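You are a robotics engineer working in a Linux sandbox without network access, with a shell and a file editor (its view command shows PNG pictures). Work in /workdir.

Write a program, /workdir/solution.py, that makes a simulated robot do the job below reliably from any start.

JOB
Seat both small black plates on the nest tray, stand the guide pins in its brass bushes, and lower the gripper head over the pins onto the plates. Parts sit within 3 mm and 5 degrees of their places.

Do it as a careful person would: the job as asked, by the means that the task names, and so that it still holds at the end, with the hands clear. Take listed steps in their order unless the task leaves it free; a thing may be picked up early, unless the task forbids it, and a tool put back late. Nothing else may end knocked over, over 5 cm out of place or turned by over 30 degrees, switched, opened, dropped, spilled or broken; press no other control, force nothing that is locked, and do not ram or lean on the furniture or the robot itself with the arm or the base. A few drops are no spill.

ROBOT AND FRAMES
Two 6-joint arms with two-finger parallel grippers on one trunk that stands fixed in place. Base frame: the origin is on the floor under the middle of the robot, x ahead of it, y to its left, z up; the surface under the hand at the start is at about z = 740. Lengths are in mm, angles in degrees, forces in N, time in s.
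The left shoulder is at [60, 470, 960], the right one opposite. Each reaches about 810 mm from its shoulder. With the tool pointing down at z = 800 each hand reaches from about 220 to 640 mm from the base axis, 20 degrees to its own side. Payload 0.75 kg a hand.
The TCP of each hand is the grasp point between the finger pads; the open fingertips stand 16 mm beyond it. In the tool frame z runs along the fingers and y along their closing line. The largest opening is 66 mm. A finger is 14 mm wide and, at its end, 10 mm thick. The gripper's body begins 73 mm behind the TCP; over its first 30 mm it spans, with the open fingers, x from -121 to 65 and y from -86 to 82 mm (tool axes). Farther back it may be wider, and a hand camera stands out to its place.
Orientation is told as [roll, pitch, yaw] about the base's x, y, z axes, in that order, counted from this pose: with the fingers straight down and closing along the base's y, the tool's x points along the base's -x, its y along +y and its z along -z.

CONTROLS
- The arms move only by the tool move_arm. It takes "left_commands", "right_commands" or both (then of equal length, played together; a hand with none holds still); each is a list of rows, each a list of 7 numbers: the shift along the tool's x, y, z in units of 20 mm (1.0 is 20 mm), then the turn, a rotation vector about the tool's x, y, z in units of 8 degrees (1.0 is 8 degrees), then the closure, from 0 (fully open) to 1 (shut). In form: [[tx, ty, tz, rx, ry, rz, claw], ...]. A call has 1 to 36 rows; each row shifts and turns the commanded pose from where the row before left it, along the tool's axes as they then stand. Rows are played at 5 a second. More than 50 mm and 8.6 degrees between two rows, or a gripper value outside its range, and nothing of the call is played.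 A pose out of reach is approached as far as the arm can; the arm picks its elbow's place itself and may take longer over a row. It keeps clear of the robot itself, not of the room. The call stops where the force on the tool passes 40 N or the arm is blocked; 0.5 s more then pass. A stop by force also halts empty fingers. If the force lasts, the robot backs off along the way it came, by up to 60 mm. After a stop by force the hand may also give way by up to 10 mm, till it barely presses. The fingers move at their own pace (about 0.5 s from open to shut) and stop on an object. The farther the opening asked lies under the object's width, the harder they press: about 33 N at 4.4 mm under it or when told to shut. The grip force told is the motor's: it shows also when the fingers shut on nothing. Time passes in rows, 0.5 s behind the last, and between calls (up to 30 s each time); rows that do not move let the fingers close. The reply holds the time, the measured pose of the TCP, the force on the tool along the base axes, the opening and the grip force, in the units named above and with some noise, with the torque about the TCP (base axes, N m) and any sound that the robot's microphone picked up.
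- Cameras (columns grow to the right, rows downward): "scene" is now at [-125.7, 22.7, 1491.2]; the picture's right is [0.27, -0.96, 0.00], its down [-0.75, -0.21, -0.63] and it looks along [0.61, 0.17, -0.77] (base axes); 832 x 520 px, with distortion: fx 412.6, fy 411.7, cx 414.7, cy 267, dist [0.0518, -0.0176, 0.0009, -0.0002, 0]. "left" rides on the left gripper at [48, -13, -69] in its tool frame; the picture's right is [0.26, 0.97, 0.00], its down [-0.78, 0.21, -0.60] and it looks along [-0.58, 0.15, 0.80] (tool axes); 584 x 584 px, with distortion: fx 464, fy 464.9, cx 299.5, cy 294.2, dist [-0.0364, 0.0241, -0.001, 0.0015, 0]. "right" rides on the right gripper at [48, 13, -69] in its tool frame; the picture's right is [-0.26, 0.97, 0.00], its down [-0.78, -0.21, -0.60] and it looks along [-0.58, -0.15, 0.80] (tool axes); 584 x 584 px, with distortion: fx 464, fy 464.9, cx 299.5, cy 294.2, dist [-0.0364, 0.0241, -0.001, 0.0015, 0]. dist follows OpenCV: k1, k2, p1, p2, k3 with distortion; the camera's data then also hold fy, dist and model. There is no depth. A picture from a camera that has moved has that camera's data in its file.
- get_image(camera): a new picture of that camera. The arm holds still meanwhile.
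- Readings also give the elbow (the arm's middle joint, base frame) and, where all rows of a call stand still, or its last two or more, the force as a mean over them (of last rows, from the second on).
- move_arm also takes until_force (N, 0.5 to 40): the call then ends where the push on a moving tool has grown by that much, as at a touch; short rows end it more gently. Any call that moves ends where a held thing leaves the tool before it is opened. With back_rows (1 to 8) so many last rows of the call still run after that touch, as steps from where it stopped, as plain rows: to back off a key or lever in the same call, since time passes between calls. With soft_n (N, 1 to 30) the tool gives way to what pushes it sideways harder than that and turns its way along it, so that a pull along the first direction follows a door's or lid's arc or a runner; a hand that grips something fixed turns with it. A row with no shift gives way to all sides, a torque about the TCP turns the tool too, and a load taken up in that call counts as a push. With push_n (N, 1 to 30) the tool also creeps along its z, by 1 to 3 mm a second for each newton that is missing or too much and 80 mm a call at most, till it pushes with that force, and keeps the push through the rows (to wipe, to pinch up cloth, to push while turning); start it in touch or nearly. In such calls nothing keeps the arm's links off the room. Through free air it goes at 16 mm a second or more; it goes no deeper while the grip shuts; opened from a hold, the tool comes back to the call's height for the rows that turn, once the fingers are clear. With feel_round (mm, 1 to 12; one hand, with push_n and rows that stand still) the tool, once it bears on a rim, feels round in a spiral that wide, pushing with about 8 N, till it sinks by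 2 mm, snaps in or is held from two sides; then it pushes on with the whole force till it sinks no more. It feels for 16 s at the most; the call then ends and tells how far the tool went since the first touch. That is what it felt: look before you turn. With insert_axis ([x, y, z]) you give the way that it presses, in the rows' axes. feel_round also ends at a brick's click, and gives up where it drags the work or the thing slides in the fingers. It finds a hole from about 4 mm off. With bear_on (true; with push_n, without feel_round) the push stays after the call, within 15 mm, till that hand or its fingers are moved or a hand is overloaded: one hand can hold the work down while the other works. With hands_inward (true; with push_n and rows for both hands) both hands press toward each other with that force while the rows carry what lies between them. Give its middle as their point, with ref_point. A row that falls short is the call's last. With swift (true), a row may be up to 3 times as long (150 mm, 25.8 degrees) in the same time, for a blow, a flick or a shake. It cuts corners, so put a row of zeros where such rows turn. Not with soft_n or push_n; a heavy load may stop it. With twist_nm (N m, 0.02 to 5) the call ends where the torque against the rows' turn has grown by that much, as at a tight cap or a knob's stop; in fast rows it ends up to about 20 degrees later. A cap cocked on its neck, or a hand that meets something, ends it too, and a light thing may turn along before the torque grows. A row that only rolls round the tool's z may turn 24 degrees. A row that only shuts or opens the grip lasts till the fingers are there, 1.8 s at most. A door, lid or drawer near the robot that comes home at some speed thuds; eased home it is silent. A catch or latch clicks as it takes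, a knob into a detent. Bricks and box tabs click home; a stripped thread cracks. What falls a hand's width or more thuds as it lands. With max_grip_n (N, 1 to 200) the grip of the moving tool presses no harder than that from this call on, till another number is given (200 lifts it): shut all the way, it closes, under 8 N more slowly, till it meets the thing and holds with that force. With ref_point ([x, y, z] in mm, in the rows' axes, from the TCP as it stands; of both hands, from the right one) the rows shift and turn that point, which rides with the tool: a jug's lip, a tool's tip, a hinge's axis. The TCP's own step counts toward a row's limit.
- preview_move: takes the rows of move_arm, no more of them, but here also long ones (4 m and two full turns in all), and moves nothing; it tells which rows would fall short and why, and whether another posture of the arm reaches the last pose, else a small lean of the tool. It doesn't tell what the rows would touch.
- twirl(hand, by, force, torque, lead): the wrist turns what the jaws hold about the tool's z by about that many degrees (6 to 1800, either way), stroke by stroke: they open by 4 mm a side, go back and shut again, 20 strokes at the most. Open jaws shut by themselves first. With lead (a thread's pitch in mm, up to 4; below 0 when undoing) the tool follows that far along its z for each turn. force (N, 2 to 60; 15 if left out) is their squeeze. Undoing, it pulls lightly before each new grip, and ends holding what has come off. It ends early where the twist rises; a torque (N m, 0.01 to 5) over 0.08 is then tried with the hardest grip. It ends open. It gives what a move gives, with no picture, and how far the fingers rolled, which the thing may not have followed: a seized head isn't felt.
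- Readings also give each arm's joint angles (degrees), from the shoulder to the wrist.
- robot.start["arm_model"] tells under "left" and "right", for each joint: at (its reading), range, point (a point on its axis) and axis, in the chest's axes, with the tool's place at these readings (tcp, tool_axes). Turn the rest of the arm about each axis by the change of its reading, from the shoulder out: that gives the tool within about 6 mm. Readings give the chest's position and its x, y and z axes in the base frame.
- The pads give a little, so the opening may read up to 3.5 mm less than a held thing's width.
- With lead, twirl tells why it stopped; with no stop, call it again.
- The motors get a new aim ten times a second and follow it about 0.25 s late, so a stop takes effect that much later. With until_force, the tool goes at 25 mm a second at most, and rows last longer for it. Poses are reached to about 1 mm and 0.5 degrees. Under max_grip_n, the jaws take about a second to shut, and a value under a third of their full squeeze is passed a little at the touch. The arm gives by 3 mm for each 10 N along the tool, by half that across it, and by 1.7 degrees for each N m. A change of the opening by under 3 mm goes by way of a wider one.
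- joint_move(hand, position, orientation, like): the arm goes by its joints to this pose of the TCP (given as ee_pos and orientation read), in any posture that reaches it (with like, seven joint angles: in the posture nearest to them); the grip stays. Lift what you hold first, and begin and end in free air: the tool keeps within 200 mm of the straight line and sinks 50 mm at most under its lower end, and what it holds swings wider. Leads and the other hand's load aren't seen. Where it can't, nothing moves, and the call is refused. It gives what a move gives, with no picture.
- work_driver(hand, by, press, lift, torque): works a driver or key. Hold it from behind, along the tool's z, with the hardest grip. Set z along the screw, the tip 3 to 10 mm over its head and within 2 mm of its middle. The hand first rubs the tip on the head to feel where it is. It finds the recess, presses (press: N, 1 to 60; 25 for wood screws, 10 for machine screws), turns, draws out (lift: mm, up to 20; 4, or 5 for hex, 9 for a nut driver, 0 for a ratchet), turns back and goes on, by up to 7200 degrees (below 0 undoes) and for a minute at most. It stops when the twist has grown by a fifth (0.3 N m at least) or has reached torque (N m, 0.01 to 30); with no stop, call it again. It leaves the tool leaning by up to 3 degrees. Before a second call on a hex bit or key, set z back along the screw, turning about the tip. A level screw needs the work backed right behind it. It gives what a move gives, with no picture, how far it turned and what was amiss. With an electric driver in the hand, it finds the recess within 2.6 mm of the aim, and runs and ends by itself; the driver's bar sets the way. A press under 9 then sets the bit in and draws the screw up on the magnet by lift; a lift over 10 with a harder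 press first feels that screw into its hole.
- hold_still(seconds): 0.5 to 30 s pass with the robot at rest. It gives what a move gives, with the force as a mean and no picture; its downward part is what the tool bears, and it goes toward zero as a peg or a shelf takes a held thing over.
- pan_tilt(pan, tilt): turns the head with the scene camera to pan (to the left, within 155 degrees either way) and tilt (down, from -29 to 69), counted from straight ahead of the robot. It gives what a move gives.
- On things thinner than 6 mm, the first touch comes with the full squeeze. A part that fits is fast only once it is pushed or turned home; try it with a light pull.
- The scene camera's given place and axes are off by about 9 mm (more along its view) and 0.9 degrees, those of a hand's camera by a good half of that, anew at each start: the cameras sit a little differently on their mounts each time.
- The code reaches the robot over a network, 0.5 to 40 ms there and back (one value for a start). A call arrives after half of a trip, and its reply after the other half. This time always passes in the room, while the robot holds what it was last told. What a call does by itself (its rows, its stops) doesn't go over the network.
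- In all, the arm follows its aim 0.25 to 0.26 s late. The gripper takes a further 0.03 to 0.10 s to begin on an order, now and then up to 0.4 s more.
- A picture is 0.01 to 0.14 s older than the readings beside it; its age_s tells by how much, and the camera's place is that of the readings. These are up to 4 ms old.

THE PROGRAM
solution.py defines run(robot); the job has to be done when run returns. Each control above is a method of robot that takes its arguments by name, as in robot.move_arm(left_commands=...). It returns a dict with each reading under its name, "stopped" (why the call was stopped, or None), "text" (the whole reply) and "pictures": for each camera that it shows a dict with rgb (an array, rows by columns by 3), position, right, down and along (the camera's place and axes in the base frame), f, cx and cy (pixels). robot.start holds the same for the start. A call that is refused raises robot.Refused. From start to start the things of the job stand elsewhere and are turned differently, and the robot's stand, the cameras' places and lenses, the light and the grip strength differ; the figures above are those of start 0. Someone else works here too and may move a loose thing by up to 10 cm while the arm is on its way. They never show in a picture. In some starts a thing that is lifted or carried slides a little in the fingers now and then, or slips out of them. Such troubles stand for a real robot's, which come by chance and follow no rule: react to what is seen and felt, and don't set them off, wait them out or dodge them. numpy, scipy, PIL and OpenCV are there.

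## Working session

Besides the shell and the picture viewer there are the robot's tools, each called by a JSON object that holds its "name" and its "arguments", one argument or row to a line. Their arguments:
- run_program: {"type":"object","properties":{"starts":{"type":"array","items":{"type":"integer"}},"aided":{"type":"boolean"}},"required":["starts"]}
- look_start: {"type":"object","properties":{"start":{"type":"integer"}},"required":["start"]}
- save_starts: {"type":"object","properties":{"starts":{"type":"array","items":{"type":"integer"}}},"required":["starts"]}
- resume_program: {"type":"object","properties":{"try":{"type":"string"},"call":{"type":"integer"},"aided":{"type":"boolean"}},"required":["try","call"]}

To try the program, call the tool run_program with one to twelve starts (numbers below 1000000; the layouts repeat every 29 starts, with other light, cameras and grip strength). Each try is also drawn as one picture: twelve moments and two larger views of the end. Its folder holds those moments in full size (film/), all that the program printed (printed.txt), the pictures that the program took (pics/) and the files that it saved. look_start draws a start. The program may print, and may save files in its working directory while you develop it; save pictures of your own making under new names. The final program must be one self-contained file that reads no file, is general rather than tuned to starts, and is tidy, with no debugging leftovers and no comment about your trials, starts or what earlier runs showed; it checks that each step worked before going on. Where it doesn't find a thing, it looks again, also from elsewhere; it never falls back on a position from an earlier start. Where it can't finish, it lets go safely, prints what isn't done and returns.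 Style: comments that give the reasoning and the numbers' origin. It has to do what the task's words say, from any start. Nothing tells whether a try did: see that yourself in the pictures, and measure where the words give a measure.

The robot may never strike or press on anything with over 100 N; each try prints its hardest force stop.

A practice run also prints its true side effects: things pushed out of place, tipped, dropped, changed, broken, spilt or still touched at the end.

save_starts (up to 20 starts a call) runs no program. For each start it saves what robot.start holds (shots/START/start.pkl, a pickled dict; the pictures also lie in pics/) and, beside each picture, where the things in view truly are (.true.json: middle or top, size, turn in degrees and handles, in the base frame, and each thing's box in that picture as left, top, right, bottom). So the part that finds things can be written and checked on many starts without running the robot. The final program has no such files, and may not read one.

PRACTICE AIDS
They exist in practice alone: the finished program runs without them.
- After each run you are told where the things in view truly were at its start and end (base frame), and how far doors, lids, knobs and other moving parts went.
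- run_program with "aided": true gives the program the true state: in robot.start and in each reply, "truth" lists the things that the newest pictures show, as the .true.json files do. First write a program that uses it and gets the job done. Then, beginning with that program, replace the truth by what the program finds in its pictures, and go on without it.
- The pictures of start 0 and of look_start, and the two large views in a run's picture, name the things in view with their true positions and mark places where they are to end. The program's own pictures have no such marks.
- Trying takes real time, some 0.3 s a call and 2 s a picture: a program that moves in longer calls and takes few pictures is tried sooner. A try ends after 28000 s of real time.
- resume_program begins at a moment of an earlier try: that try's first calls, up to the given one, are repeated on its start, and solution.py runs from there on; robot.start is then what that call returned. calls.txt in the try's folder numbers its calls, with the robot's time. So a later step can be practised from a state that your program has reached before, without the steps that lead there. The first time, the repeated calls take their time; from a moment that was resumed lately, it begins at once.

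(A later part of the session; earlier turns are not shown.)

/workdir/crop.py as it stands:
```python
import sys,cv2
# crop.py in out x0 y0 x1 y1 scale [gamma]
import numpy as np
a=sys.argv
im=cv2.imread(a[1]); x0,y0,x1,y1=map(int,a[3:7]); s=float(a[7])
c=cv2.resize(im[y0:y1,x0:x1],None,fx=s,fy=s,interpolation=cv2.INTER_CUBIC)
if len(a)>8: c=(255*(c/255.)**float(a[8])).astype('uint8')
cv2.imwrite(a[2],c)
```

View /workdir/v/m1.png

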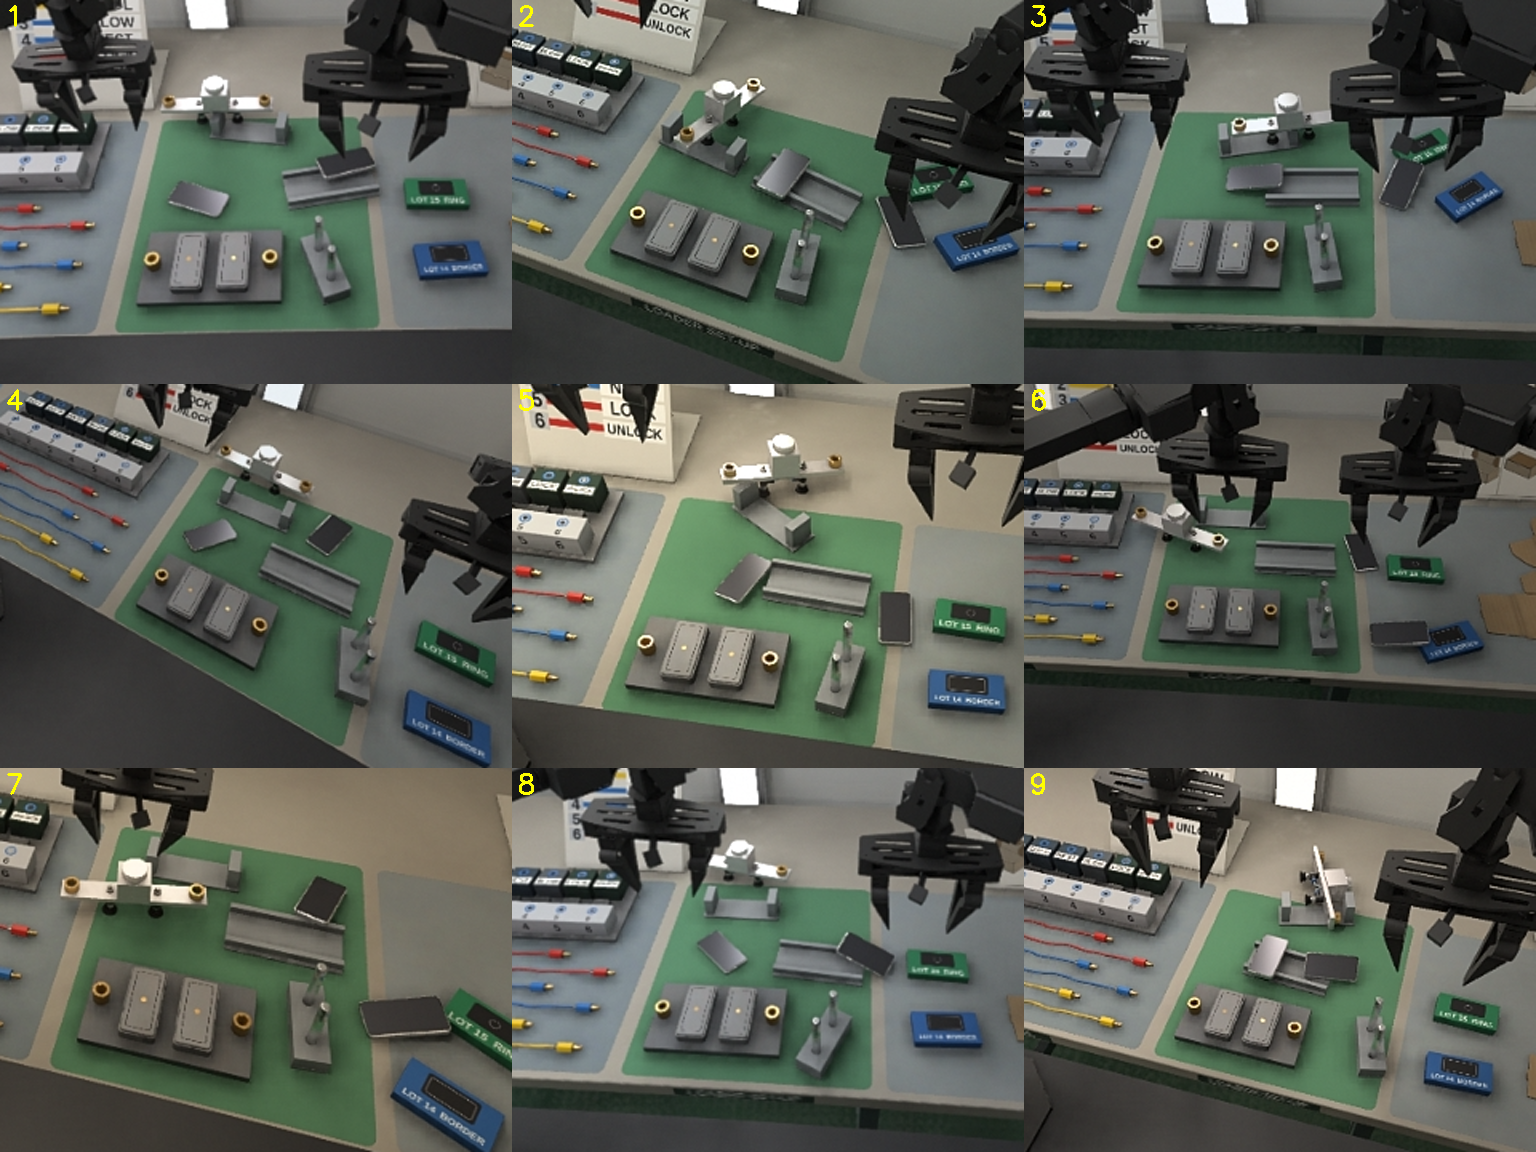

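View /workdir/v/m2.png

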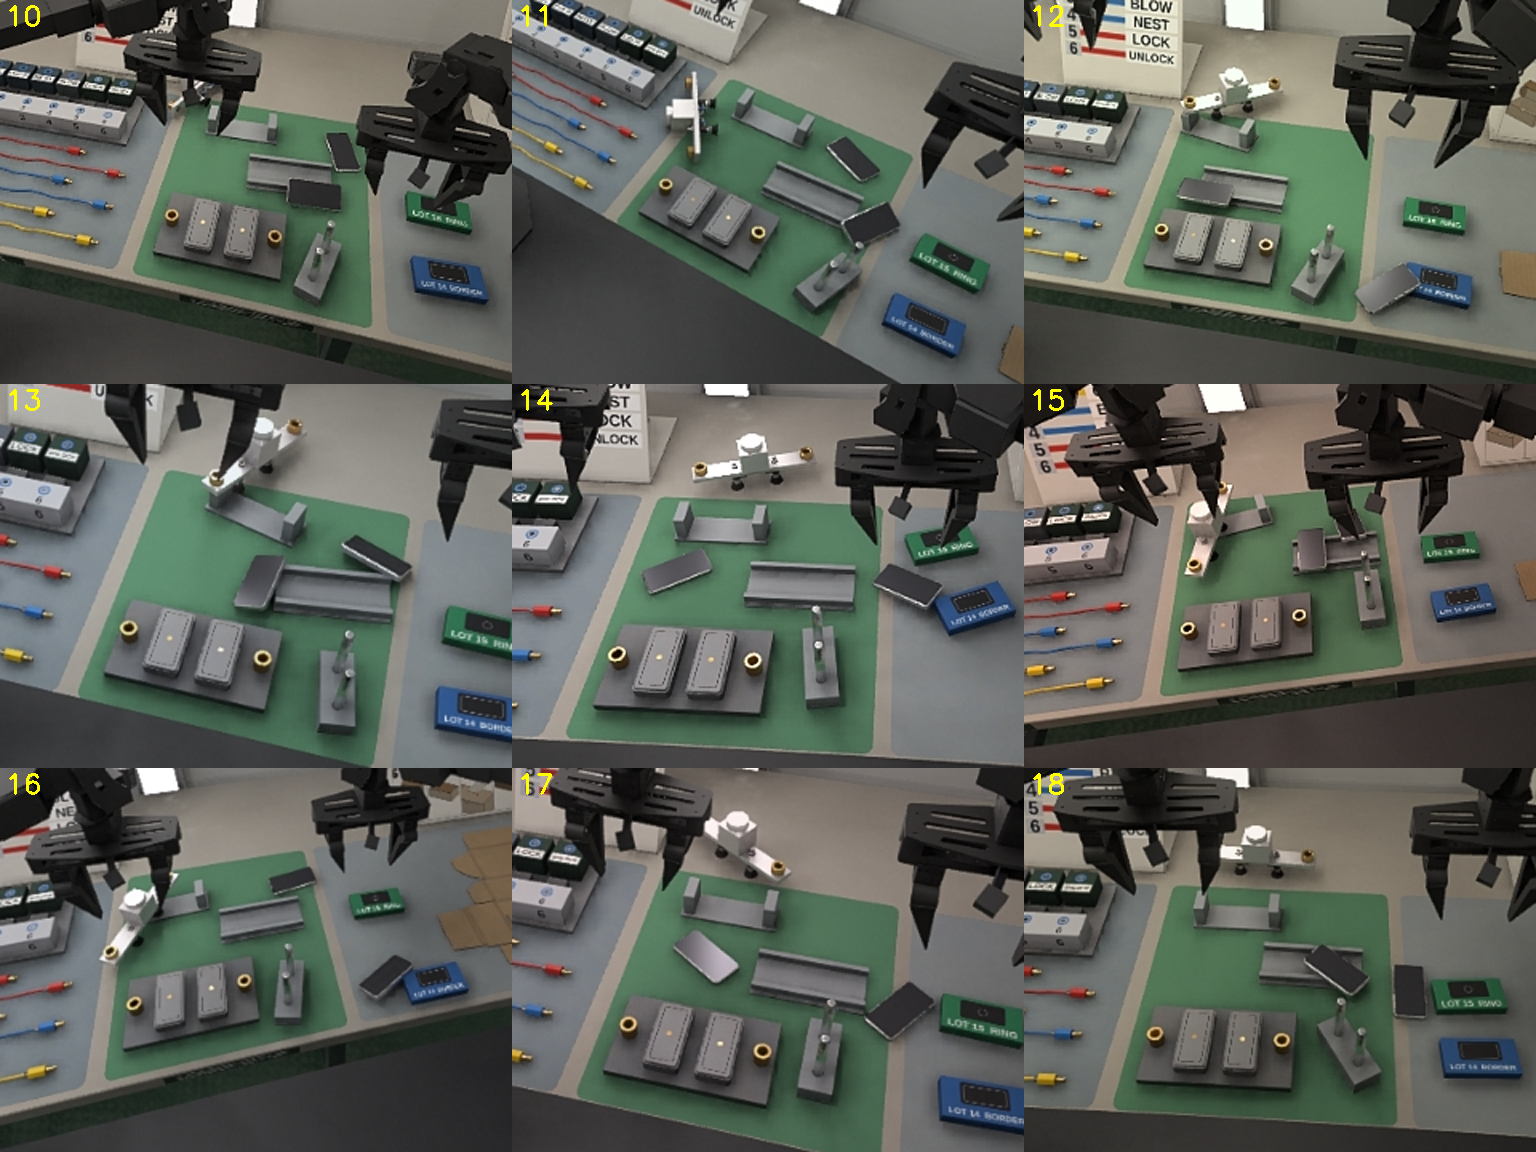

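View /workdir/v/m3.png

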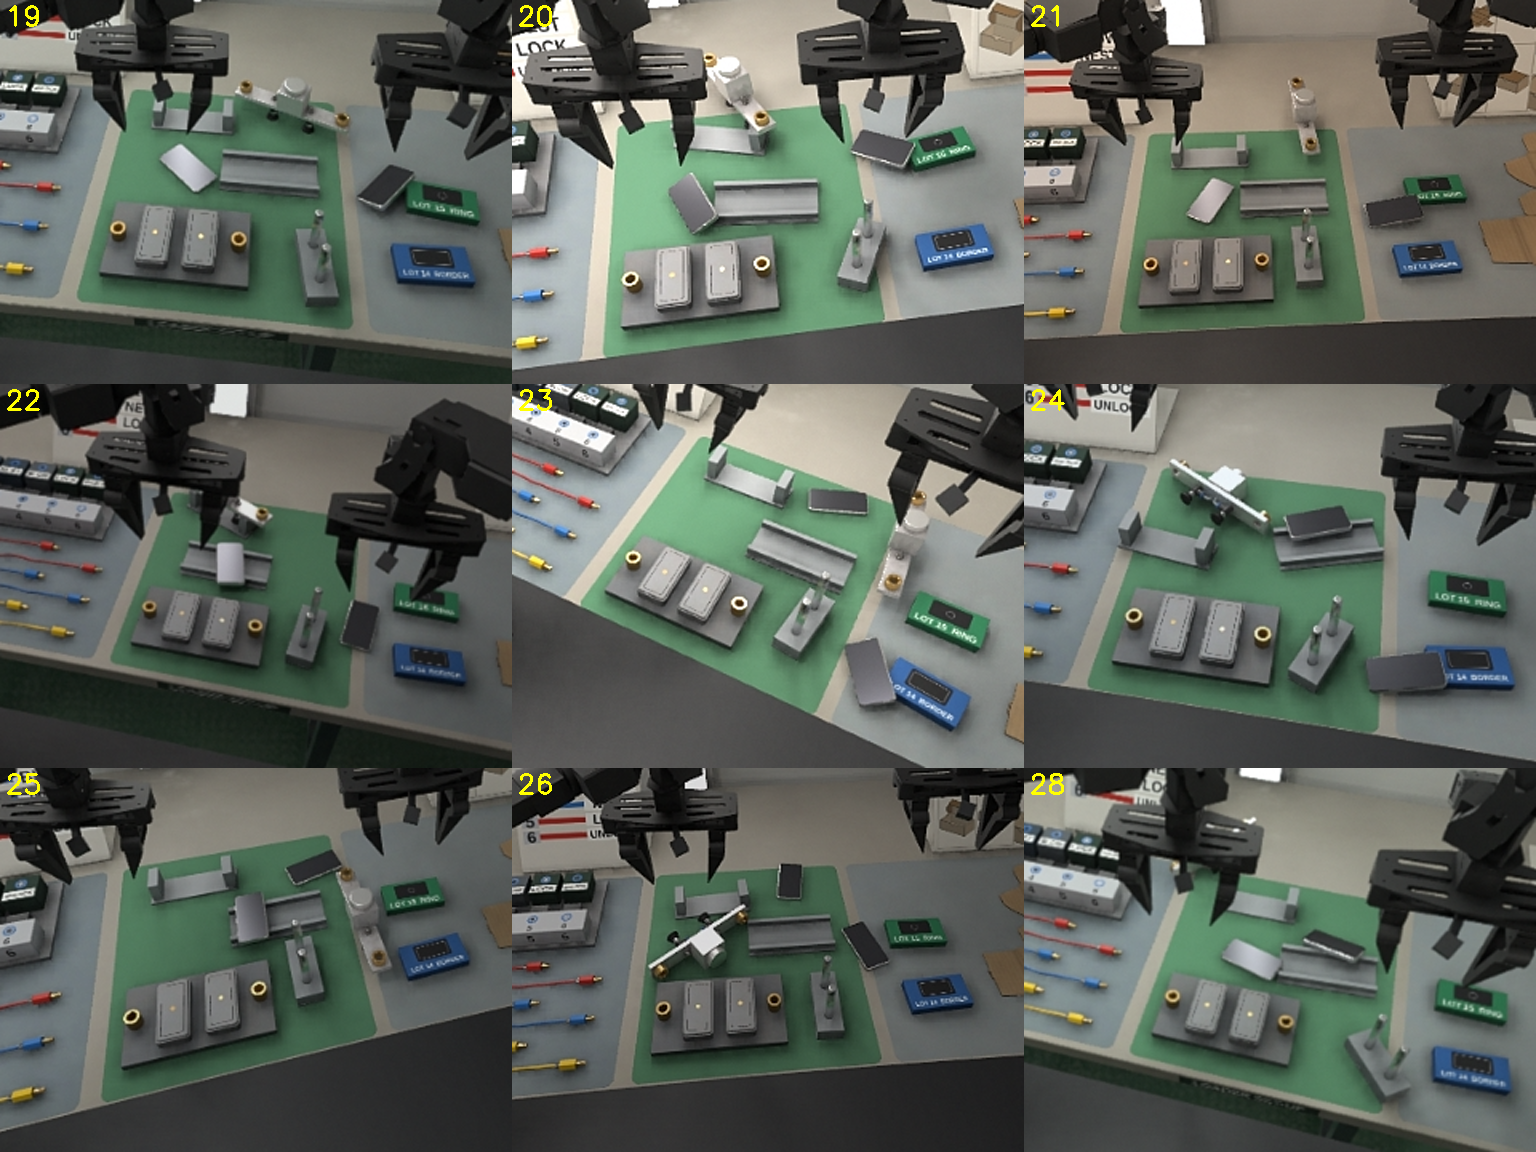

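```bash
cd /workdir; cat > base.py <<'E'
import numpy as np, pickle, os, time
from scipy.spatial.transform import Rotation as Rot
DOWN=np.diag([-1.,1,-1])
def R_of(rpy): return Rot.from_euler('xyz',rpy,degrees=True).as_matrix()@DOWN
def rpy_of(R): return Rot.from_matrix(R@DOWN.T).as_euler('xyz',degrees=True)
def rows_to(p0,R0,p1,R1,claw,step=40,turn=8,n=None):
    rv=Rot.from_matrix(R0.T@R1).as_rotvec()
    if n is None: n=max(1,int(np.ceil(np.linalg.norm(p1-p0)/step)),int(np.ceil(np.degrees(np.linalg.norm(rv))/turn)))
    rows=[];R=R0
    for i in range(n):
        rows.append([*(R.T@(p1-p0)/n/20),*(np.degrees(rv)/n/8),claw])
        R=R@Rot.from_rotvec(rv/n).as_matrix()
    return [[float(v) for v in r] for r in rows]
E
cat base.py > solution.py; cat >> solution.py <<'E'
def run(robot):
    s=robot.start
    print(os.getcwd(), os.path.exists('/workdir/base.py'), list(s.keys()))
    print(s.get('arm_model'))
    print([m for m in dir(robot) if not m.startswith('_')])
    log=[s]
    cmd={h:(np.array(s[h+'_ee_pos']),R_of(s[h+'_orientation'])) for h in('left','right')}
    def go(h,p,rpy,claw=0):
        p=np.array(p,float);R=R_of(rpy)
        r=robot.move_arm(**{h+'_commands':rows_to(*cmd[h],p,R,claw)})
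        cmd[h]=(p,R); log.append(r)
        print(h,p,rpy,'->',r[h+'_ee_pos'],r[h+'_orientation'],r[h+'_force'],r[h+'_joint angles'],r['stopped'],list(r.get('pictures',{})),r['time_s'])
        return r
    def pic(c):
        r=robot.get_image(camera=c); log.append(r); return r
    r=go('right',[280,-300,1050],[0,0,0]); print(r['text'])
    go('left',[400,400,1050],[0,0,0])
    r=pic('scene'); print(r['text']); print(list(r.keys()))
    go('left',[290,190,900],[0,0,0]); pic('left')
    go('left',[290,190,900],[0,0,0]); pic('left')
    go('left',[290,190,900],[0,25,0]); pic('left')
    go('left',[290,190,830],[0,0,0]); pic('left')
    go('left',[290,190,830],[0,0,0],0.5); pic('left')
    go('left',[290,190,830],[0,0,0],1); pic('left')
    go('left',[290,190,920],[0,0,0],0)
    go('left',[480,240,920],[0,0,0],0); pic('left')
    go('left',[480,260,880],[0,-30,0],0); pic('left')
    go('left',[480,260,920],[0,0,0],0)
    go('left',[400,400,1050],[0,0,0])
    go('right',[290,-20,920],[0,0,0]); pic('right')
    go('right',[320,-110,850],[0,0,0]); pic('right')
    pickle.dump(log,open('log.pkl','wb'))
E
```

```text
(no output)
```

{"name": "run_program", "arguments": {
  "starts": [0],
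  "aided": true
}}

```text
start 0: the program ran to its end; ended at 21 s after 26 calls; force stops 0; side effects: none; picture: runs/004_start0/film.png
truly, at the start (base frame, mm): small black plate middle [563.0, 62.0, 744.0], turned -99.0 degrees; guide pin middle [277.0, 21.0, 792.0], turned -91.0 degrees; small black plate middle [345.0, -114.0, 752.0], turned -159.0 degrees; guide pin middle [327.0, 20.0, 792.0], turned -91.0 degrees; gripper head middle [567.0, 254.0, 793.0], turned 59.0 degrees; red plug middle [392.0, 401.0, 746.0], turned -90.0 degrees; nest tray middle [315.0, 190.0, 757.0], turned -90.0 degrees; blue plug middle [324.0, 401.0, 746.0], turned -90.0 degrees; parking stand middle [556.0, 193.0, 761.0], turned -90.0 degrees; pin block middle [302.0, 21.0, 752.0], turned -91.0 degrees; case middle [301.0, -176.0, 748.0], turned -106.0 degrees; yellow plug middle [256.0, 401.0, 746.0], turned -90.0 degrees; red plug middle [426.0, 491.0, 746.0], turned -90.0 degrees; blue plug middle [358.0, 491.0, 746.0], turned -90.0 degrees; yellow plug middle [290.0, 491.0, 746.0], turned -90.0 degrees; ribbed rest middle [455.0, 65.0, 748.0], turned -90.0 degrees
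truly, at the end (base frame, mm): small black plate middle [563.0, 62.0, 744.0], turned -99.0 degrees; guide pin middle [277.0, 21.0, 792.0], turned -91.0 degrees; small black plate middle [345.0, -114.0, 752.0], turned -159.0 degrees; guide pin middle [327.0, 20.0, 792.0], turned -91.0 degrees; gripper head middle [567.0, 254.0, 793.0], turned 59.0 degrees; case middle [301.0, -176.0, 748.0], turned -106.0 degrees; pin block middle [302.0, 21.0, 752.0], turned -91.0 degrees; case middle [440.0, -155.0, 748.0], turned -92.0 degrees; brown mailer left inner wall middle [353.0, -289.0, 741.0], turned to -0.0 degrees (shut 90.0, open 0.0); ribbed rest middle [455.0, 65.0, 748.0], turned -90.0 degrees; brown mailer left wall top middle [353.0, -320.0, 741.0], turned to -0.0 degrees (shut 90.0, open 0.0); brown mailer left outer wall middle [353.0, -352.0, 741.0], turned to -0.0 degrees (shut 90.0, open 0.0); brown mailer left front ear middle [280.0, -365.0, 741.0], turned to -0.0 degrees (shut 90.0, open 0.0); brown mailer left back ear middle [426.0, -365.0, 741.0], turned to 0.0 degrees (shut 90.0, open 0.0); red plug middle [392.0, 401.0, 746.0], turned -90.0 degrees; nest tray middle [315.0, 190.0, 757.0], turned -90.0 degrees
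truly, parts that move: brown mailer left front ear turns from 90 (shut) to 0 (open) degrees: -0 at the start, -0 to -0 on the way, -0 at the end; brown mailer left inner wall turns from 90 (shut) to 0 (open) degrees: -0 at the start, -0 to -0 on the way, -0 at the end; brown mailer left wall top turns from 90 (shut) to 0 (open) degrees: -0 at the start, -0 to -0 on the way, -0 at the end; brown mailer left outer wall turns from 90 (shut) to 0 (open) degrees: -0 at the start, -0 to -0 on the way, -0 at the end; brown mailer left back ear turns from 90 (shut) to 0 (open) degrees: 0 at the start, 0 to 0 on the way, 0 at the end
]
right_ft_torque: [-0.09, 0.07, 0.0]
right_gripper_width: 65.9
right_gripper_force: 0.0
right_joint angles: [37.8, -15.0, 0.0, 108.1, 0.3, 87.1, 37.7]
right_elbow: [44.2, -484.1, 1264.6]
right joints allow a turn about the tool's z of: [130.0, -210.0]
chest position: [0.7, 0.3, 959.9]
chest axes: [[1.0, 0.0, 0.0], [0.0, 1.0, 0.0], [0.0, 0.0, 1.0]]
head pan, tilt: [15.6, 50.8]
left [ 400.  400. 1050.] [0, 0, 0] -> [401.4, 400.1, 1046.9] [0.0, 0.6, 0.2] [4.8, -0.4, 1.4] [11.6, -1.5, 0.0, 94.3, 0.1, 87.8, 11.7] None [] 2.9
taken
['stopped', 'text', 'taken', 'truth', 'pictures']
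left [290. 190. 900.] [0, 0, 0] -> [289.5, 190.1, 902.2] [0.3, -0.3, -0.2] [-2.1, 0.6, 1.4] [50.9, 7.8, 0.0, 111.3, -0.3, 60.8, 50.8] None [] 5.0
left [290. 190. 900.] [0, 0, 0] -> [289.6, 189.9, 901.7] [0.3, -0.3, -0.1] [-1.0, 1.2, 0.7] [50.9, 7.9, 0.0, 111.3, -0.3, 60.8, 50.8] None [] 5.8
left [290. 190. 900.] [0, 25, 0] -> [289.3, 189.8, 901.4] [0.4, 24.2, -0.1] [-3.7, 2.3, 1.0] [42.0, 19.2, 0.0, 98.9, 15.8, 81.1, 36.7] None [] 7.1
left [290. 190. 830.] [0, 0, 0] -> [290.8, 191.1, 826.4] [0.8, 0.2, 0.1] [4.1, -3.3, -2.2] [50.7, 17.0, 0.0, 115.6, -0.5, 48.2, 51.1] None [] 8.5
left [290. 190. 830.] [0, 0, 0] -> [290.5, 191.8, 826.7] [0.9, -0.1, 0.2] [3.0, -1.9, -1.5] [50.7, 16.8, 0.0, 116.0, -0.8, 47.9, 51.4] None [] 9.4
left [290. 190. 830.] [0, 0, 0] -> [290.3, 191.7, 826.7] [0.9, 0.0, 0.2] [2.1, -2.7, -2.3] [50.7, 16.8, 0.0, 116.0, -0.8, 47.9, 51.4] None [] 10.4
left [290. 190. 920.] [0, 0, 0] -> [288.8, 191.6, 910.9] [1.1, 0.2, -0.2] [0.0, 0.3, -2.1] [50.8, 7.5, 0.0, 110.3, -0.6, 63.2, 50.8] None [] 11.5
left [480. 240. 920.] [0, 0, 0] -> [477.8, 242.0, 921.5] [0.2, -0.3, 0.2] [-2.8, 2.8, -1.2] [28.8, 26.5, 0.0, 79.2, -0.3, 74.3, 28.9] None [] 13.0
left [480. 260. 880.] [0, -30, 0] -> [479.9, 260.6, 873.8] [0.4, -29.0, 0.6] [3.8, -2.0, -1.9] [33.3, 17.3, 0.0, 109.5, -30.9, 32.5, 57.1] None [] 14.3
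left [480. 260. 920.] [0, 0, 0] -> [478.2, 259.8, 921.8] [0.1, -0.2, 0.0] [-4.1, 1.7, -1.2] [26.7, 24.9, 0.0, 81.7, -0.1, 73.3, 26.7] None [] 15.9
left [ 400.  400. 1050.] [0, 0, 0] -> [402.5, 397.9, 1048.1] [0.0, 0.2, 0.1] [3.5, 0.4, 0.3] [11.8, -1.8, 0.0, 94.6, 0.1, 87.5, 11.9] None [] 17.6
right [290. -20. 920.] [0, 0, 0] -> [289.2, -22.1, 922.3] [-0.2, 0.2, 0.1] [-3.3, -5.2, -1.0] [62.8, 31.9, 0.0, 69.9, 0.2, 78.4, 62.5] None [] 19.7
right [ 320. -110.  850.] [0, 0, 0] -> [319.4, -109.9, 842.5] [-0.8, 0.7, -0.1] [3.8, 5.4, -1.1] [54.1, 27.4, 0.0, 93.9, 0.2, 59.8, 54.0] None [] 20.8
```

```bash
cd /workdir/runs/004_start0; ls . pics | head -70; head -c 4500 printed.txt; cat calls.txt | head -8 | cut -c1-200
```

```text
.:
calls.txt
film
film.png
log.pkl
pics
printed.txt
solution.py

pics:
000_left.json
000_left.png
000_right.json
000_right.png
000_scene.json
000_scene.png
003_scene.json
003_scene.png
005_left.json
005_left.png
007_left.json
007_left.png
009_left.json
009_left.png
012_left.json
012_left.png
014_left.json
014_left.png
016_left.json
016_left.png
019_left.json
019_left.png
022_left.json
022_left.png
027_right.json
027_right.png
029_right.json
029_right.png
/workdir/runs/004_start0 True ['stopped', 'text', 'time_s', 'left_ee_pos', 'left_orientation', 'left_force', 'left_ft_torque', 'left_gripper_width', 'left_gripper_force', 'left_joint angles', 'left_elbow', 'right_ee_pos', 'right_orientation', 'right_force', 'right_ft_torque', 'right_gripper_width', 'right_gripper_force', 'right_joint angles', 'right_elbow', 'chest position', 'chest axes', 'head pan, tilt', 'truth', 'pictures', 'arm_model']
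{'left': {'at': [25.76, 7.58, 0.0, 84.76, -0.06, 88.59, 25.57], 'range': [[-175.0, 175.0], [-104.0, 70.0], [0.0, 0.0], [2.0, 178.0], [-175.0, 175.0], [-105.0, 126.0], [-175.0, 175.0]], 'point': [[60.0, 470.0, -48.0], [60.0, 470.0, 0.0], [60.0, 470.0, 0.0], [148.8, 427.1, 289.5], [328.8, 340.3, 281.3], [418.8, 296.9, 277.2], [417.3, 297.7, 172.5]], 'axis': [[0.0, 0.0, -1.0], [0.4345, 0.9007, 0.0], [0.0, 0.0, 0.0], [0.4345, 0.9007, 0.0], [-0.8999, 0.4342, 0.041], [0.4346, 0.9006, 0.0011], [0.0143, -0.0081, 0.9999]], 'slides': [False, False, False, False, False, False, False], 'tcp': [416.0, 298.5, 77.5], 'tool_axes': [[-0.9999, 0.0025, 0.0135], [0.0026, 1.0, 0.0081], [-0.0135, 0.0081, -0.9999]]}, 'right': {'at': [61.27, 21.85, 0.0, 56.91, 0.0, 102.24, 60.94], 'range': [[-175.0, 175.0], [-104.0, 70.0], [0.0, 0.0], [2.0, 178.0], [-175.0, 175.0], [-105.0, 126.0], [-175.0, 175.0]], 'point': [[60.0, -470.0, -48.1], [60.0, -470.0, 0.0], [60.0, -470.0, 0.0], [140.3, -323.6, 256.3], [234.6, -151.6, 295.3], [281.7, -65.6, 314.8], [280.8, -67.2, 210.0]], 'axis': [[0.0, 0.0, 1.0], [-0.8769, 0.4807, 0.0], [0.0, 0.0, 0.0], [-0.8769, 0.4807, 0.0], [0.4715, 0.86, 0.1949], [-0.8769, 0.4808, 0.0], [-0.0084, -0.0154, -0.9998]], 'slides': [False, False, False, False, False, False, False], 'tcp': [280.1, -68.7, 115.0], 'tool_axes': [[-1.0, -0.0048, 0.0077], [-0.005, 0.9999, -0.0153], [-0.0076, -0.0154, -0.9999]]}}
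['Refused', 'start']
right [ 280. -300. 1050.] [0, 0, 0] -> [278.9, -297.4, 1048.5] [0.0, 0.4, 0.1] [2.5, 2.6, 1.9] [37.8, -15.0, 0.0, 108.1, 0.3, 87.1, 37.7] None [] 1.8
time_s: 1.8
left_ee_pos: [416.3, 299.3, 1037.6]
left_orientation: [0.3, 0.8, -0.1]
left_force: [-0.4, 0.6, -0.6]
left_ft_torque: [0.0, -0.07, 0.0]
left_gripper_width: 66.3
left_gripper_force: 0.1
left_joint angles: [25.8, 7.6, 0.0, 84.8, 0.0, 88.6, 25.6]
left_elbow: [150.2, 427.1, 1252.3]
right_ee_pos: [278.9, -297.4, 1048.5]
right_orientation: [0.0, 0.4, 0.1]
right_force: [2.5, 2.6, 1.9]
right_ft_torque: [-0.09, 0.07, 0.0]
right_gripper_width: 65.9
right_gripper_force: 0.0
right_joint angles: [37.8, -15.0, 0.0, 108.1, 0.3, 87.1, 37.7]
right_elbow: [44.2, -484.1, 1264.6]
right joints allow a turn about the tool's z of: [130.0, -210.0]
chest position: [0.7, 0.3, 959.9]
chest axes: [[1.0, 0.0, 0.0], [0.0, 1.0, 0.0], [0.0, 0.0, 1.0]]
head pan, tilt: [15.6, 50.8]
left [ 400.  400. 1050.] [0, 0, 0] -> [401.4, 400.1, 1046.9] [0.0, 0.6, 0.2] [4.8, -0.4, 1.4] [11.6, -1.5, 0.0, 94.3, 0.1, 87.8, 11.7] None [] 2.9
taken
['stopped', 'text', 'taken', 'truth', 'pictures']
left [290. 190. 900.] [0, 0, 0] -> [289.5, 190.1, 902.2] [0.3, -0.3, -0.2] [-2.1, 0.6, 1.4] [50.9, 7.8, 0.0, 111.3, -0.3, 60.8, 50.8] None [] 5.0
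left [290. 190. 900.] [0, 0, 0] -> [289.6, 189.9, 901.7] [0.3, -0.3, -0.1] [-1.0, 1.2, 0.7] [50.9, 7.9, 0.0, 111.3, -0.3, 60.8, 50.8] None [] 5.8
left [290. 190. 900.] [0, 25, 0] -> [289.3, 189.8, 901.4] [0.4, 24.2, -0.1] [-3.7, 2.3, 1.0] [42.0, 19.2, 0.0, 98.9, 15.8, 81.1, 36.7] None [] 7.1
left [290. 190. 830.] [0, 0, 0] -> [290.8, 191.1, 826.4] [0.8, 0.2, 0.1] [4.1, -3.3, -2.2] [50.7, 17.0, 0.0, 115.6, -0.5, 48.2, 51.1] None [] 8.5
left [290. 190. 830.] [0, 0, 0] -> [290.5, 191.8, 826.7] [0.9, -0.1, 0.2] [3.0, -1.9, -1.5] [50.7, 16.8, 0.0, 116.0, -0.8, 47.9, 51.4] None [] 9.4
left [290. 190. 830.] [0, 0, 0] -> [290.3, 191.7, 826.7] [0.9, 0.0, 0.2] [2.1, -2.7, -2.3] [50.7, 16.8, 0.0, 116.0, -0.8, 47.9, 51.4] None [] 10.4
left [290. 190. 920.] [0, 0, 0] -> [288.8, 191.6, 910.9] [1.1, 0.2, -0.2] [0.0, 0.3, -2.1] [50.8, 7.5, 0.0, 110.3, -0.6, 63.2, 50.8] None [] 11.5
left [480. 240. 920.] [0, 0, 0] -> [477.8, 242.0, 921.5] [0.2, -0.3, 0.2] [-2.8, 2.8, -1.2] [28.8, 26.5, 0.0, 79.2, -0.3, 74.3, 28.9] None [] 13.0
left [480. 260. 880.] [0, -30, 0] -> [479.9, 260.6, 873.8] [0.4, -29.0, 0.6] [3.8, -2.0, -1.9] [33.3, 17.3, 0.0, 109.5, -30.9, 32.5, 57.1] None [] 14.3
left [480. 260. 920.] [0, 0, 0] -> [478.2, 259.8, 921.8] [0.1, -0.2, 0.0] [-4.1, 1.7, -1.2] [26.7, 24.9, 0.0, 81.7, -0.1, 73.3, 26.7] None [] 15.9
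left [ 400.  400. 1050.] 1 1.8 s move_arm
2 2.9 s move_arm
3 2.9 s get_image
4 5.0 s move_arm
5 5.0 s get_image
6 5.8 s move_arm
7 5.8 s get_image
8 7.1 s move_arm
```

```bash
cd /workdir; cat > grid.py <<'E'
import sys,cv2,numpy as np,os
# grid.py out cols scale files...
out,cols,s=sys.argv[1],int(sys.argv[2]),float(sys.argv[3])
T=[]
for f in sys.argv[4:]:
    im=cv2.imread(f); im=cv2.resize(im,None,fx=s,fy=s,interpolation=cv2.INTER_AREA if s<1 else cv2.INTER_CUBIC)
    cv2.putText(im,os.path.basename(f)[:-4],(3,14),0,0.5,(0,255,255),1); T.append(im)
H=max(t.shape[0] for t in T);W=max(t.shape[1] for t in T)
T=[np.pad(t,((0,H-t.shape[0]),(0,W-t.shape[1]),(0,0))) for t in T]
while len(T)%cols: T.append(T[0]*0)
cv2.imwrite(out,np.vstack([np.hstack(T[i:i+cols]) for i in range(0,len(T),cols)]))
E
cd runs/004_start0/pics; python3 /workdir/grid.py /workdir/v/a.png 3 1 005_left.png 009_left.png 012_left.png 014_left.png 016_left.png 019_left.png 022_left.png 027_right.png 029_right.png
```

```text
(no output)
```

View /workdir/v/a.png

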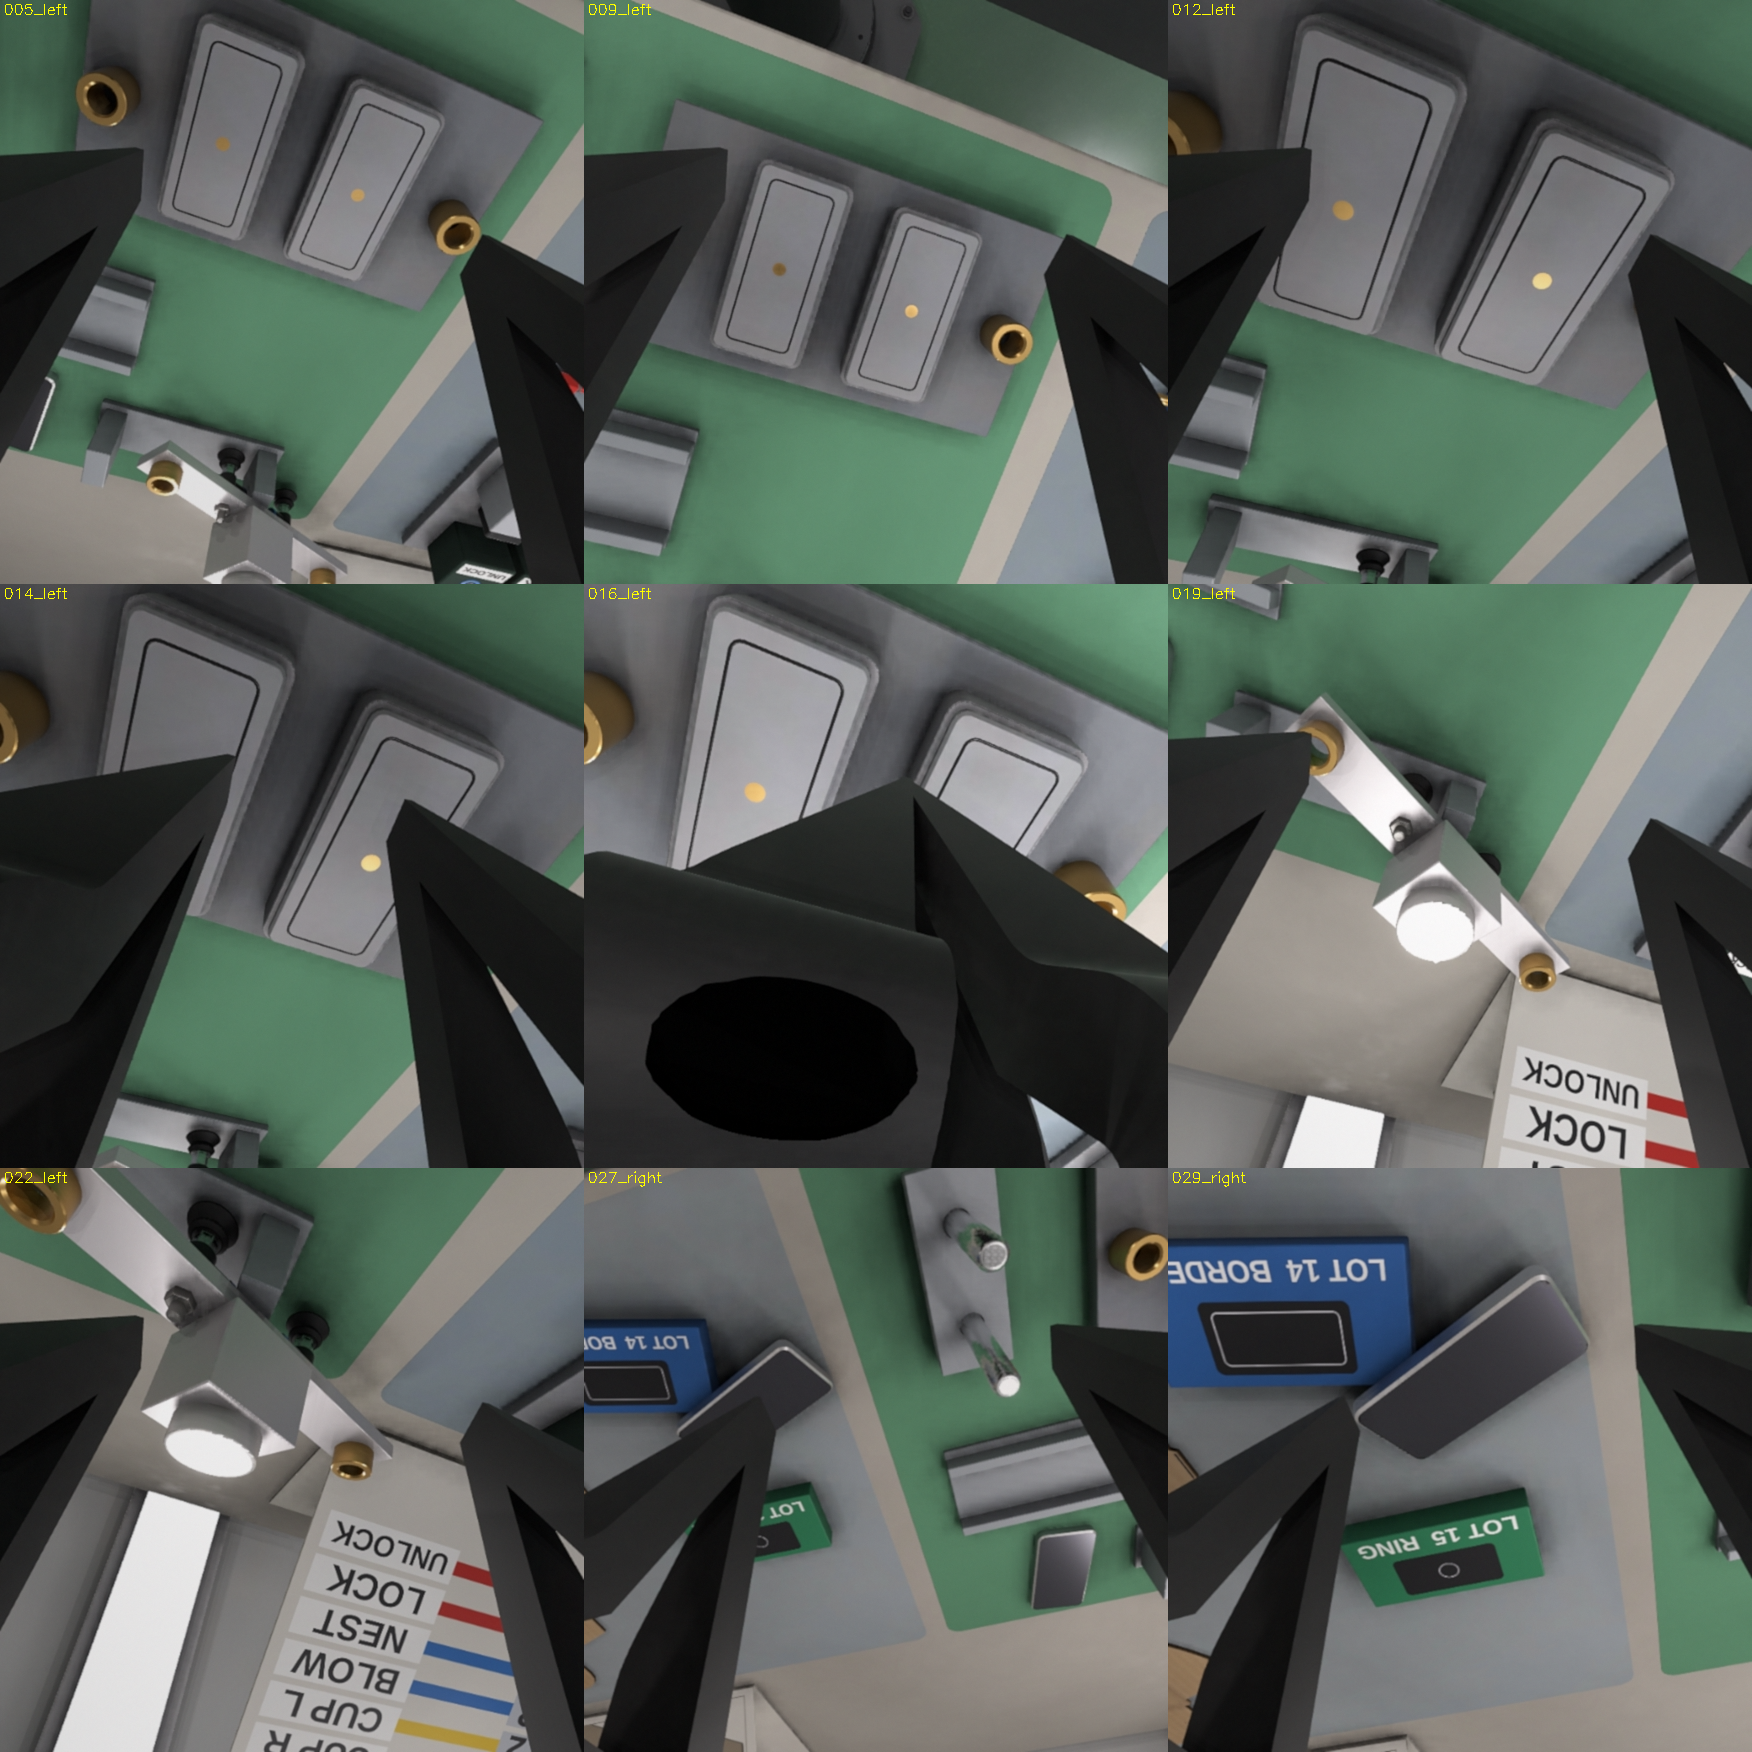

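View /workdir/runs/004_start0/film.png

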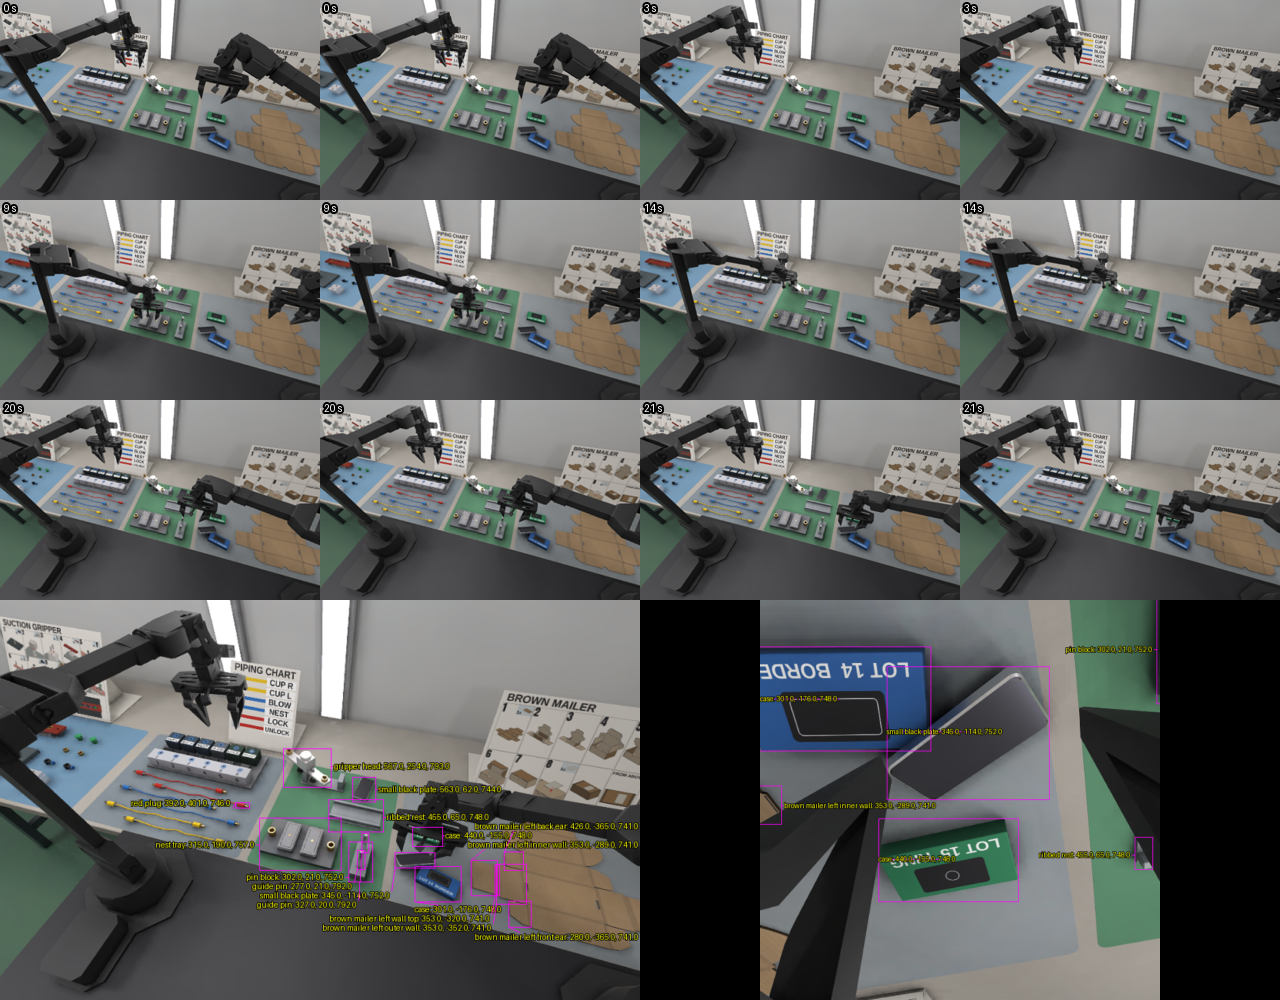

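```bash
cd /workdir; cat > kin.py <<'E'
import numpy as np, pickle
from scipy.spatial.transform import Rotation as Rot
from base import *
def rz(a): c,s=np.cos(a),np.sin(a); return np.array([[c,-s,0],[s,c,0],[0,0,1.]])
def ry(a): c,s=np.cos(a),np.sin(a); return np.array([[c,0,s],[0,1,0],[-s,0,c]])
def rx(a): c,s=np.cos(a),np.sin(a); return np.array([[1,0,0],[0,c,-s],[0,s,c]])
SH={'left':np.array([60,470,960.]),'right':np.array([60,-470,960.])}
SG={'left':-1,'right':1}
def fk(h,q,frames=False):
    q=np.radians(q); s=SG[h]
    R1=rz(s*q[0]); R2=R1@ry(q[1]); e=SH[h]+R2@[60,0,300]
    R3=R2@ry(q[2]); w=e+R3@[0,0,300]
    R4=R3@rz(s*q[3]); R5=R4@ry(q[4]); R6=R5@rz(s*q[5])
    p=w+R6@[0,0,199.7]
    if frames: return p,R6,[(SH[h],s*R1[:,2]),(SH[h],R1[:,1]),(e,R2[:,1]),(w,s*R3[:,2]),(w,R4[:,1]),(w,s*R5[:,2])]
    return p,R6
def q6(r,h): return np.array(r[h+'_joint angles'])[[0,1,3,4,5,6]]
def ik(h,p,R):
    s=SG[h]; w=p-199.7*R[:,2]-SH[h]
    a1=np.arctan2(w[1],w[0]); r=np.hypot(w[0],w[1]); d=np.linalg.norm(w); L=np.hypot(60,300)
    if d>L+300: return None
    a=np.arccos((L*L+d*d-300**2)/(2*L*d)); b=np.arccos((L*L+300**2-d*d)/(2*L*300))
    o=np.arctan2(60,300); q2=np.arctan2(r,w[2])-a-o; q3=np.pi-b+o
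    M=(rz(a1)@ry(q2+q3)).T@R
    q5=np.arccos(M[2,2]); q4=np.arctan2(M[1,2],M[0,2]); q7=np.arctan2(M[2,1],-M[2,0])
    return np.degrees([s*a1,q2,q3,s*q4,q5,s*q7])
if __name__=='__main__':
    log=pickle.load(open('runs/004_start0/log.pkl','rb'))
    for r in log:
        if 'left_ee_pos' not in r: continue
        for h in SH:
            p,R=fk(h,q6(r,h)); print(h,np.round(p-r[h+'_ee_pos'],1),np.round(rpy_of(R)-r[h+'_orientation'],1), np.round(ik(h,np.array(r[h+'_ee_pos']),R_of(r[h+'_orientation']))-q6(r,h),1),end=' | ')
        print()
E
python3 kin.py; cd runs/004_start0/pics;  python3 /workdir/crop.py 012_left.png /workdir/v/a.png 80 0 520 400 3 0.8
```

```text
left [-0.3 -1.3 -0.3] [ 0.1  0.1 -0.1] [-0.2 -0.1  0.1  0.1 -0.1 -0.1] | right [ 0.3  0.7 -0.2] [-0.1  0.1  0.1] [ 0.  -0.3  0.4 -0.  -0.2  0.1] | 
left [-0.3 -1.4 -0.4] [ 0.1  0.1 -0.1] [-0.2 -0.2  0.1  0.1 -0.1 -0.1] | right [ 1.1 -0.7  0.9] [ 0.1 -0.1 -0. ] [ 0.3  0.   0.2 -0.1 -0.1  0.3] | 
left [ 1.1 -0.8  0.2] [ 0.   0.  -0.1] [-0.1 -0.2  0.3  0.  -0.1 -0. ] | right [0.3 0.4 0. ] [ 0.2  0.1 -0.1] [ 0.1 -0.1  0.1 -0.2  0.1 -0. ] | 
left [-0.1 -1.   1.3] [-0.2  0.  -0. ] [-0.   0.1  0.2 -0.2 -0.1  0.1] | right [ 0.4  0.5 -0.3] [ 0.2  0.1 -0.1] [ 0.1 -0.1  0.  -0.2  0.1 -0. ] | 
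left [-0.2 -0.7  1.2] [-0.1  0.1 -0.1] [-0.   0.1  0.2 -0.2 -0.2  0.2] | right [ 0.5  0.6 -0.3] [ 0.1  0.1 -0.1] [ 0.  -0.2  0.1 -0.1  0.1 -0.1] | 
left [ 0.6  0.9 -1.1] [0.  0.1 0. ] [ 0.2 -0.1 -0.   0.   0.   0.2] | right [ 0.6  0.7 -0.2] [ 0.1  0.1 -0.1] [ 0.  -0.2  0.1 -0.1  0.  -0.1] | 
left [ 0.2 -1.3  0.2] [ 0.1  0.  -0. ] [-0.1 -0.2  0.3  0.  -0.2 -0.1] | right [ 0.2  0.4 -0.1] [ 0.1  0.1 -0.1] [ 0.  -0.1  0.  -0.1  0.  -0.1] | 
left [ 0.3 -0.5 -0.4] [ 0.   0.1 -0. ] [ 0.  -0.2  0.2 -0.1 -0.1  0.1] | right [ 0.3  0.5 -0.1] [ 0.1  0.1 -0.1] [ 0.  -0.1  0.1 -0.1  0.  -0.1] | 
left [ 0.5 -0.4 -0.4] [ 0. -0. -0.] [ 0.  -0.1  0.1  0.   0.   0. ] | right [ 0.3  0.5 -0.1] [ 0.1  0.1 -0.1] [ 0.  -0.1  0.1 -0.1  0.  -0.1] | 
left [ 0.5  0.2 -0.9] [ 0.   0.  -0.1] [ 0.1 -0.1 -0.  -0.   0.1  0.2] | right [ 0.4  0.6 -0.1] [ 0.1  0.1 -0.1] [ 0.  -0.1  0.1 -0.1  0.  -0.1] | 
left [ 0.1 -0.6 -0.7] [ 0.1  0.2 -0.2] [-0.  -0.2  0.2 -0.  -0.2  0.1] | right [ 1.   0.1 -0.5] [ 0.1  0.1 -0. ] [ 0.2 -0.2  0.  -0.1  0.1  0.2] | 
left [ 0.2 -0.6  0.5] [ 0.1 -0.  -0.2] [-0.1 -0.   0.1 -0.1 -0.1  0.2] | right [ 1.1  0.1 -0.5] [ 0.1  0.1 -0. ] [ 0.2 -0.2  0.1 -0.1  0.1  0.2] | 
left [ 0.6 -0.  -0.4] [-0.1  0.1 -0. ] [ 0.1 -0.1  0.2 -0.1 -0.1  0.1] | right [ 0.7 -0.1 -0.6] [ 0.1  0.1 -0. ] [ 0.2 -0.1 -0.  -0.1  0.1  0.2] | 
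left [-0.8  0.4 -0.7] [-0.   0.1  0. ] [ 0.1  0.1 -0.2 -0.1  0.   0.1] | right [ 0.8 -0.1 -0.6] [ 0.1  0.1 -0. ] [ 0.2 -0.1 -0.  -0.1  0.1  0.2] | 
left [ 1.8 -0.6 -0. ] [-0.   0.  -0.1] [-0.  -0.4  0.4 -0.  -0.1  0.1] | right [-0.1 -0.7 -0.4] [0.1 0.1 0.2] [ 0.1  0.2 -0.4 -0.1  0.3  0.2] | 
left [ 1.6 -0.6 -0.5] [-0.   0.1 -0.1] [-0.  -0.4  0.4 -0.  -0.1  0.1] | right [ 0.4 -0.2  0.7] [0.  0.1 0.1] [ 0.1  0.   0.1 -0.1 -0.2  0.2] | 
```

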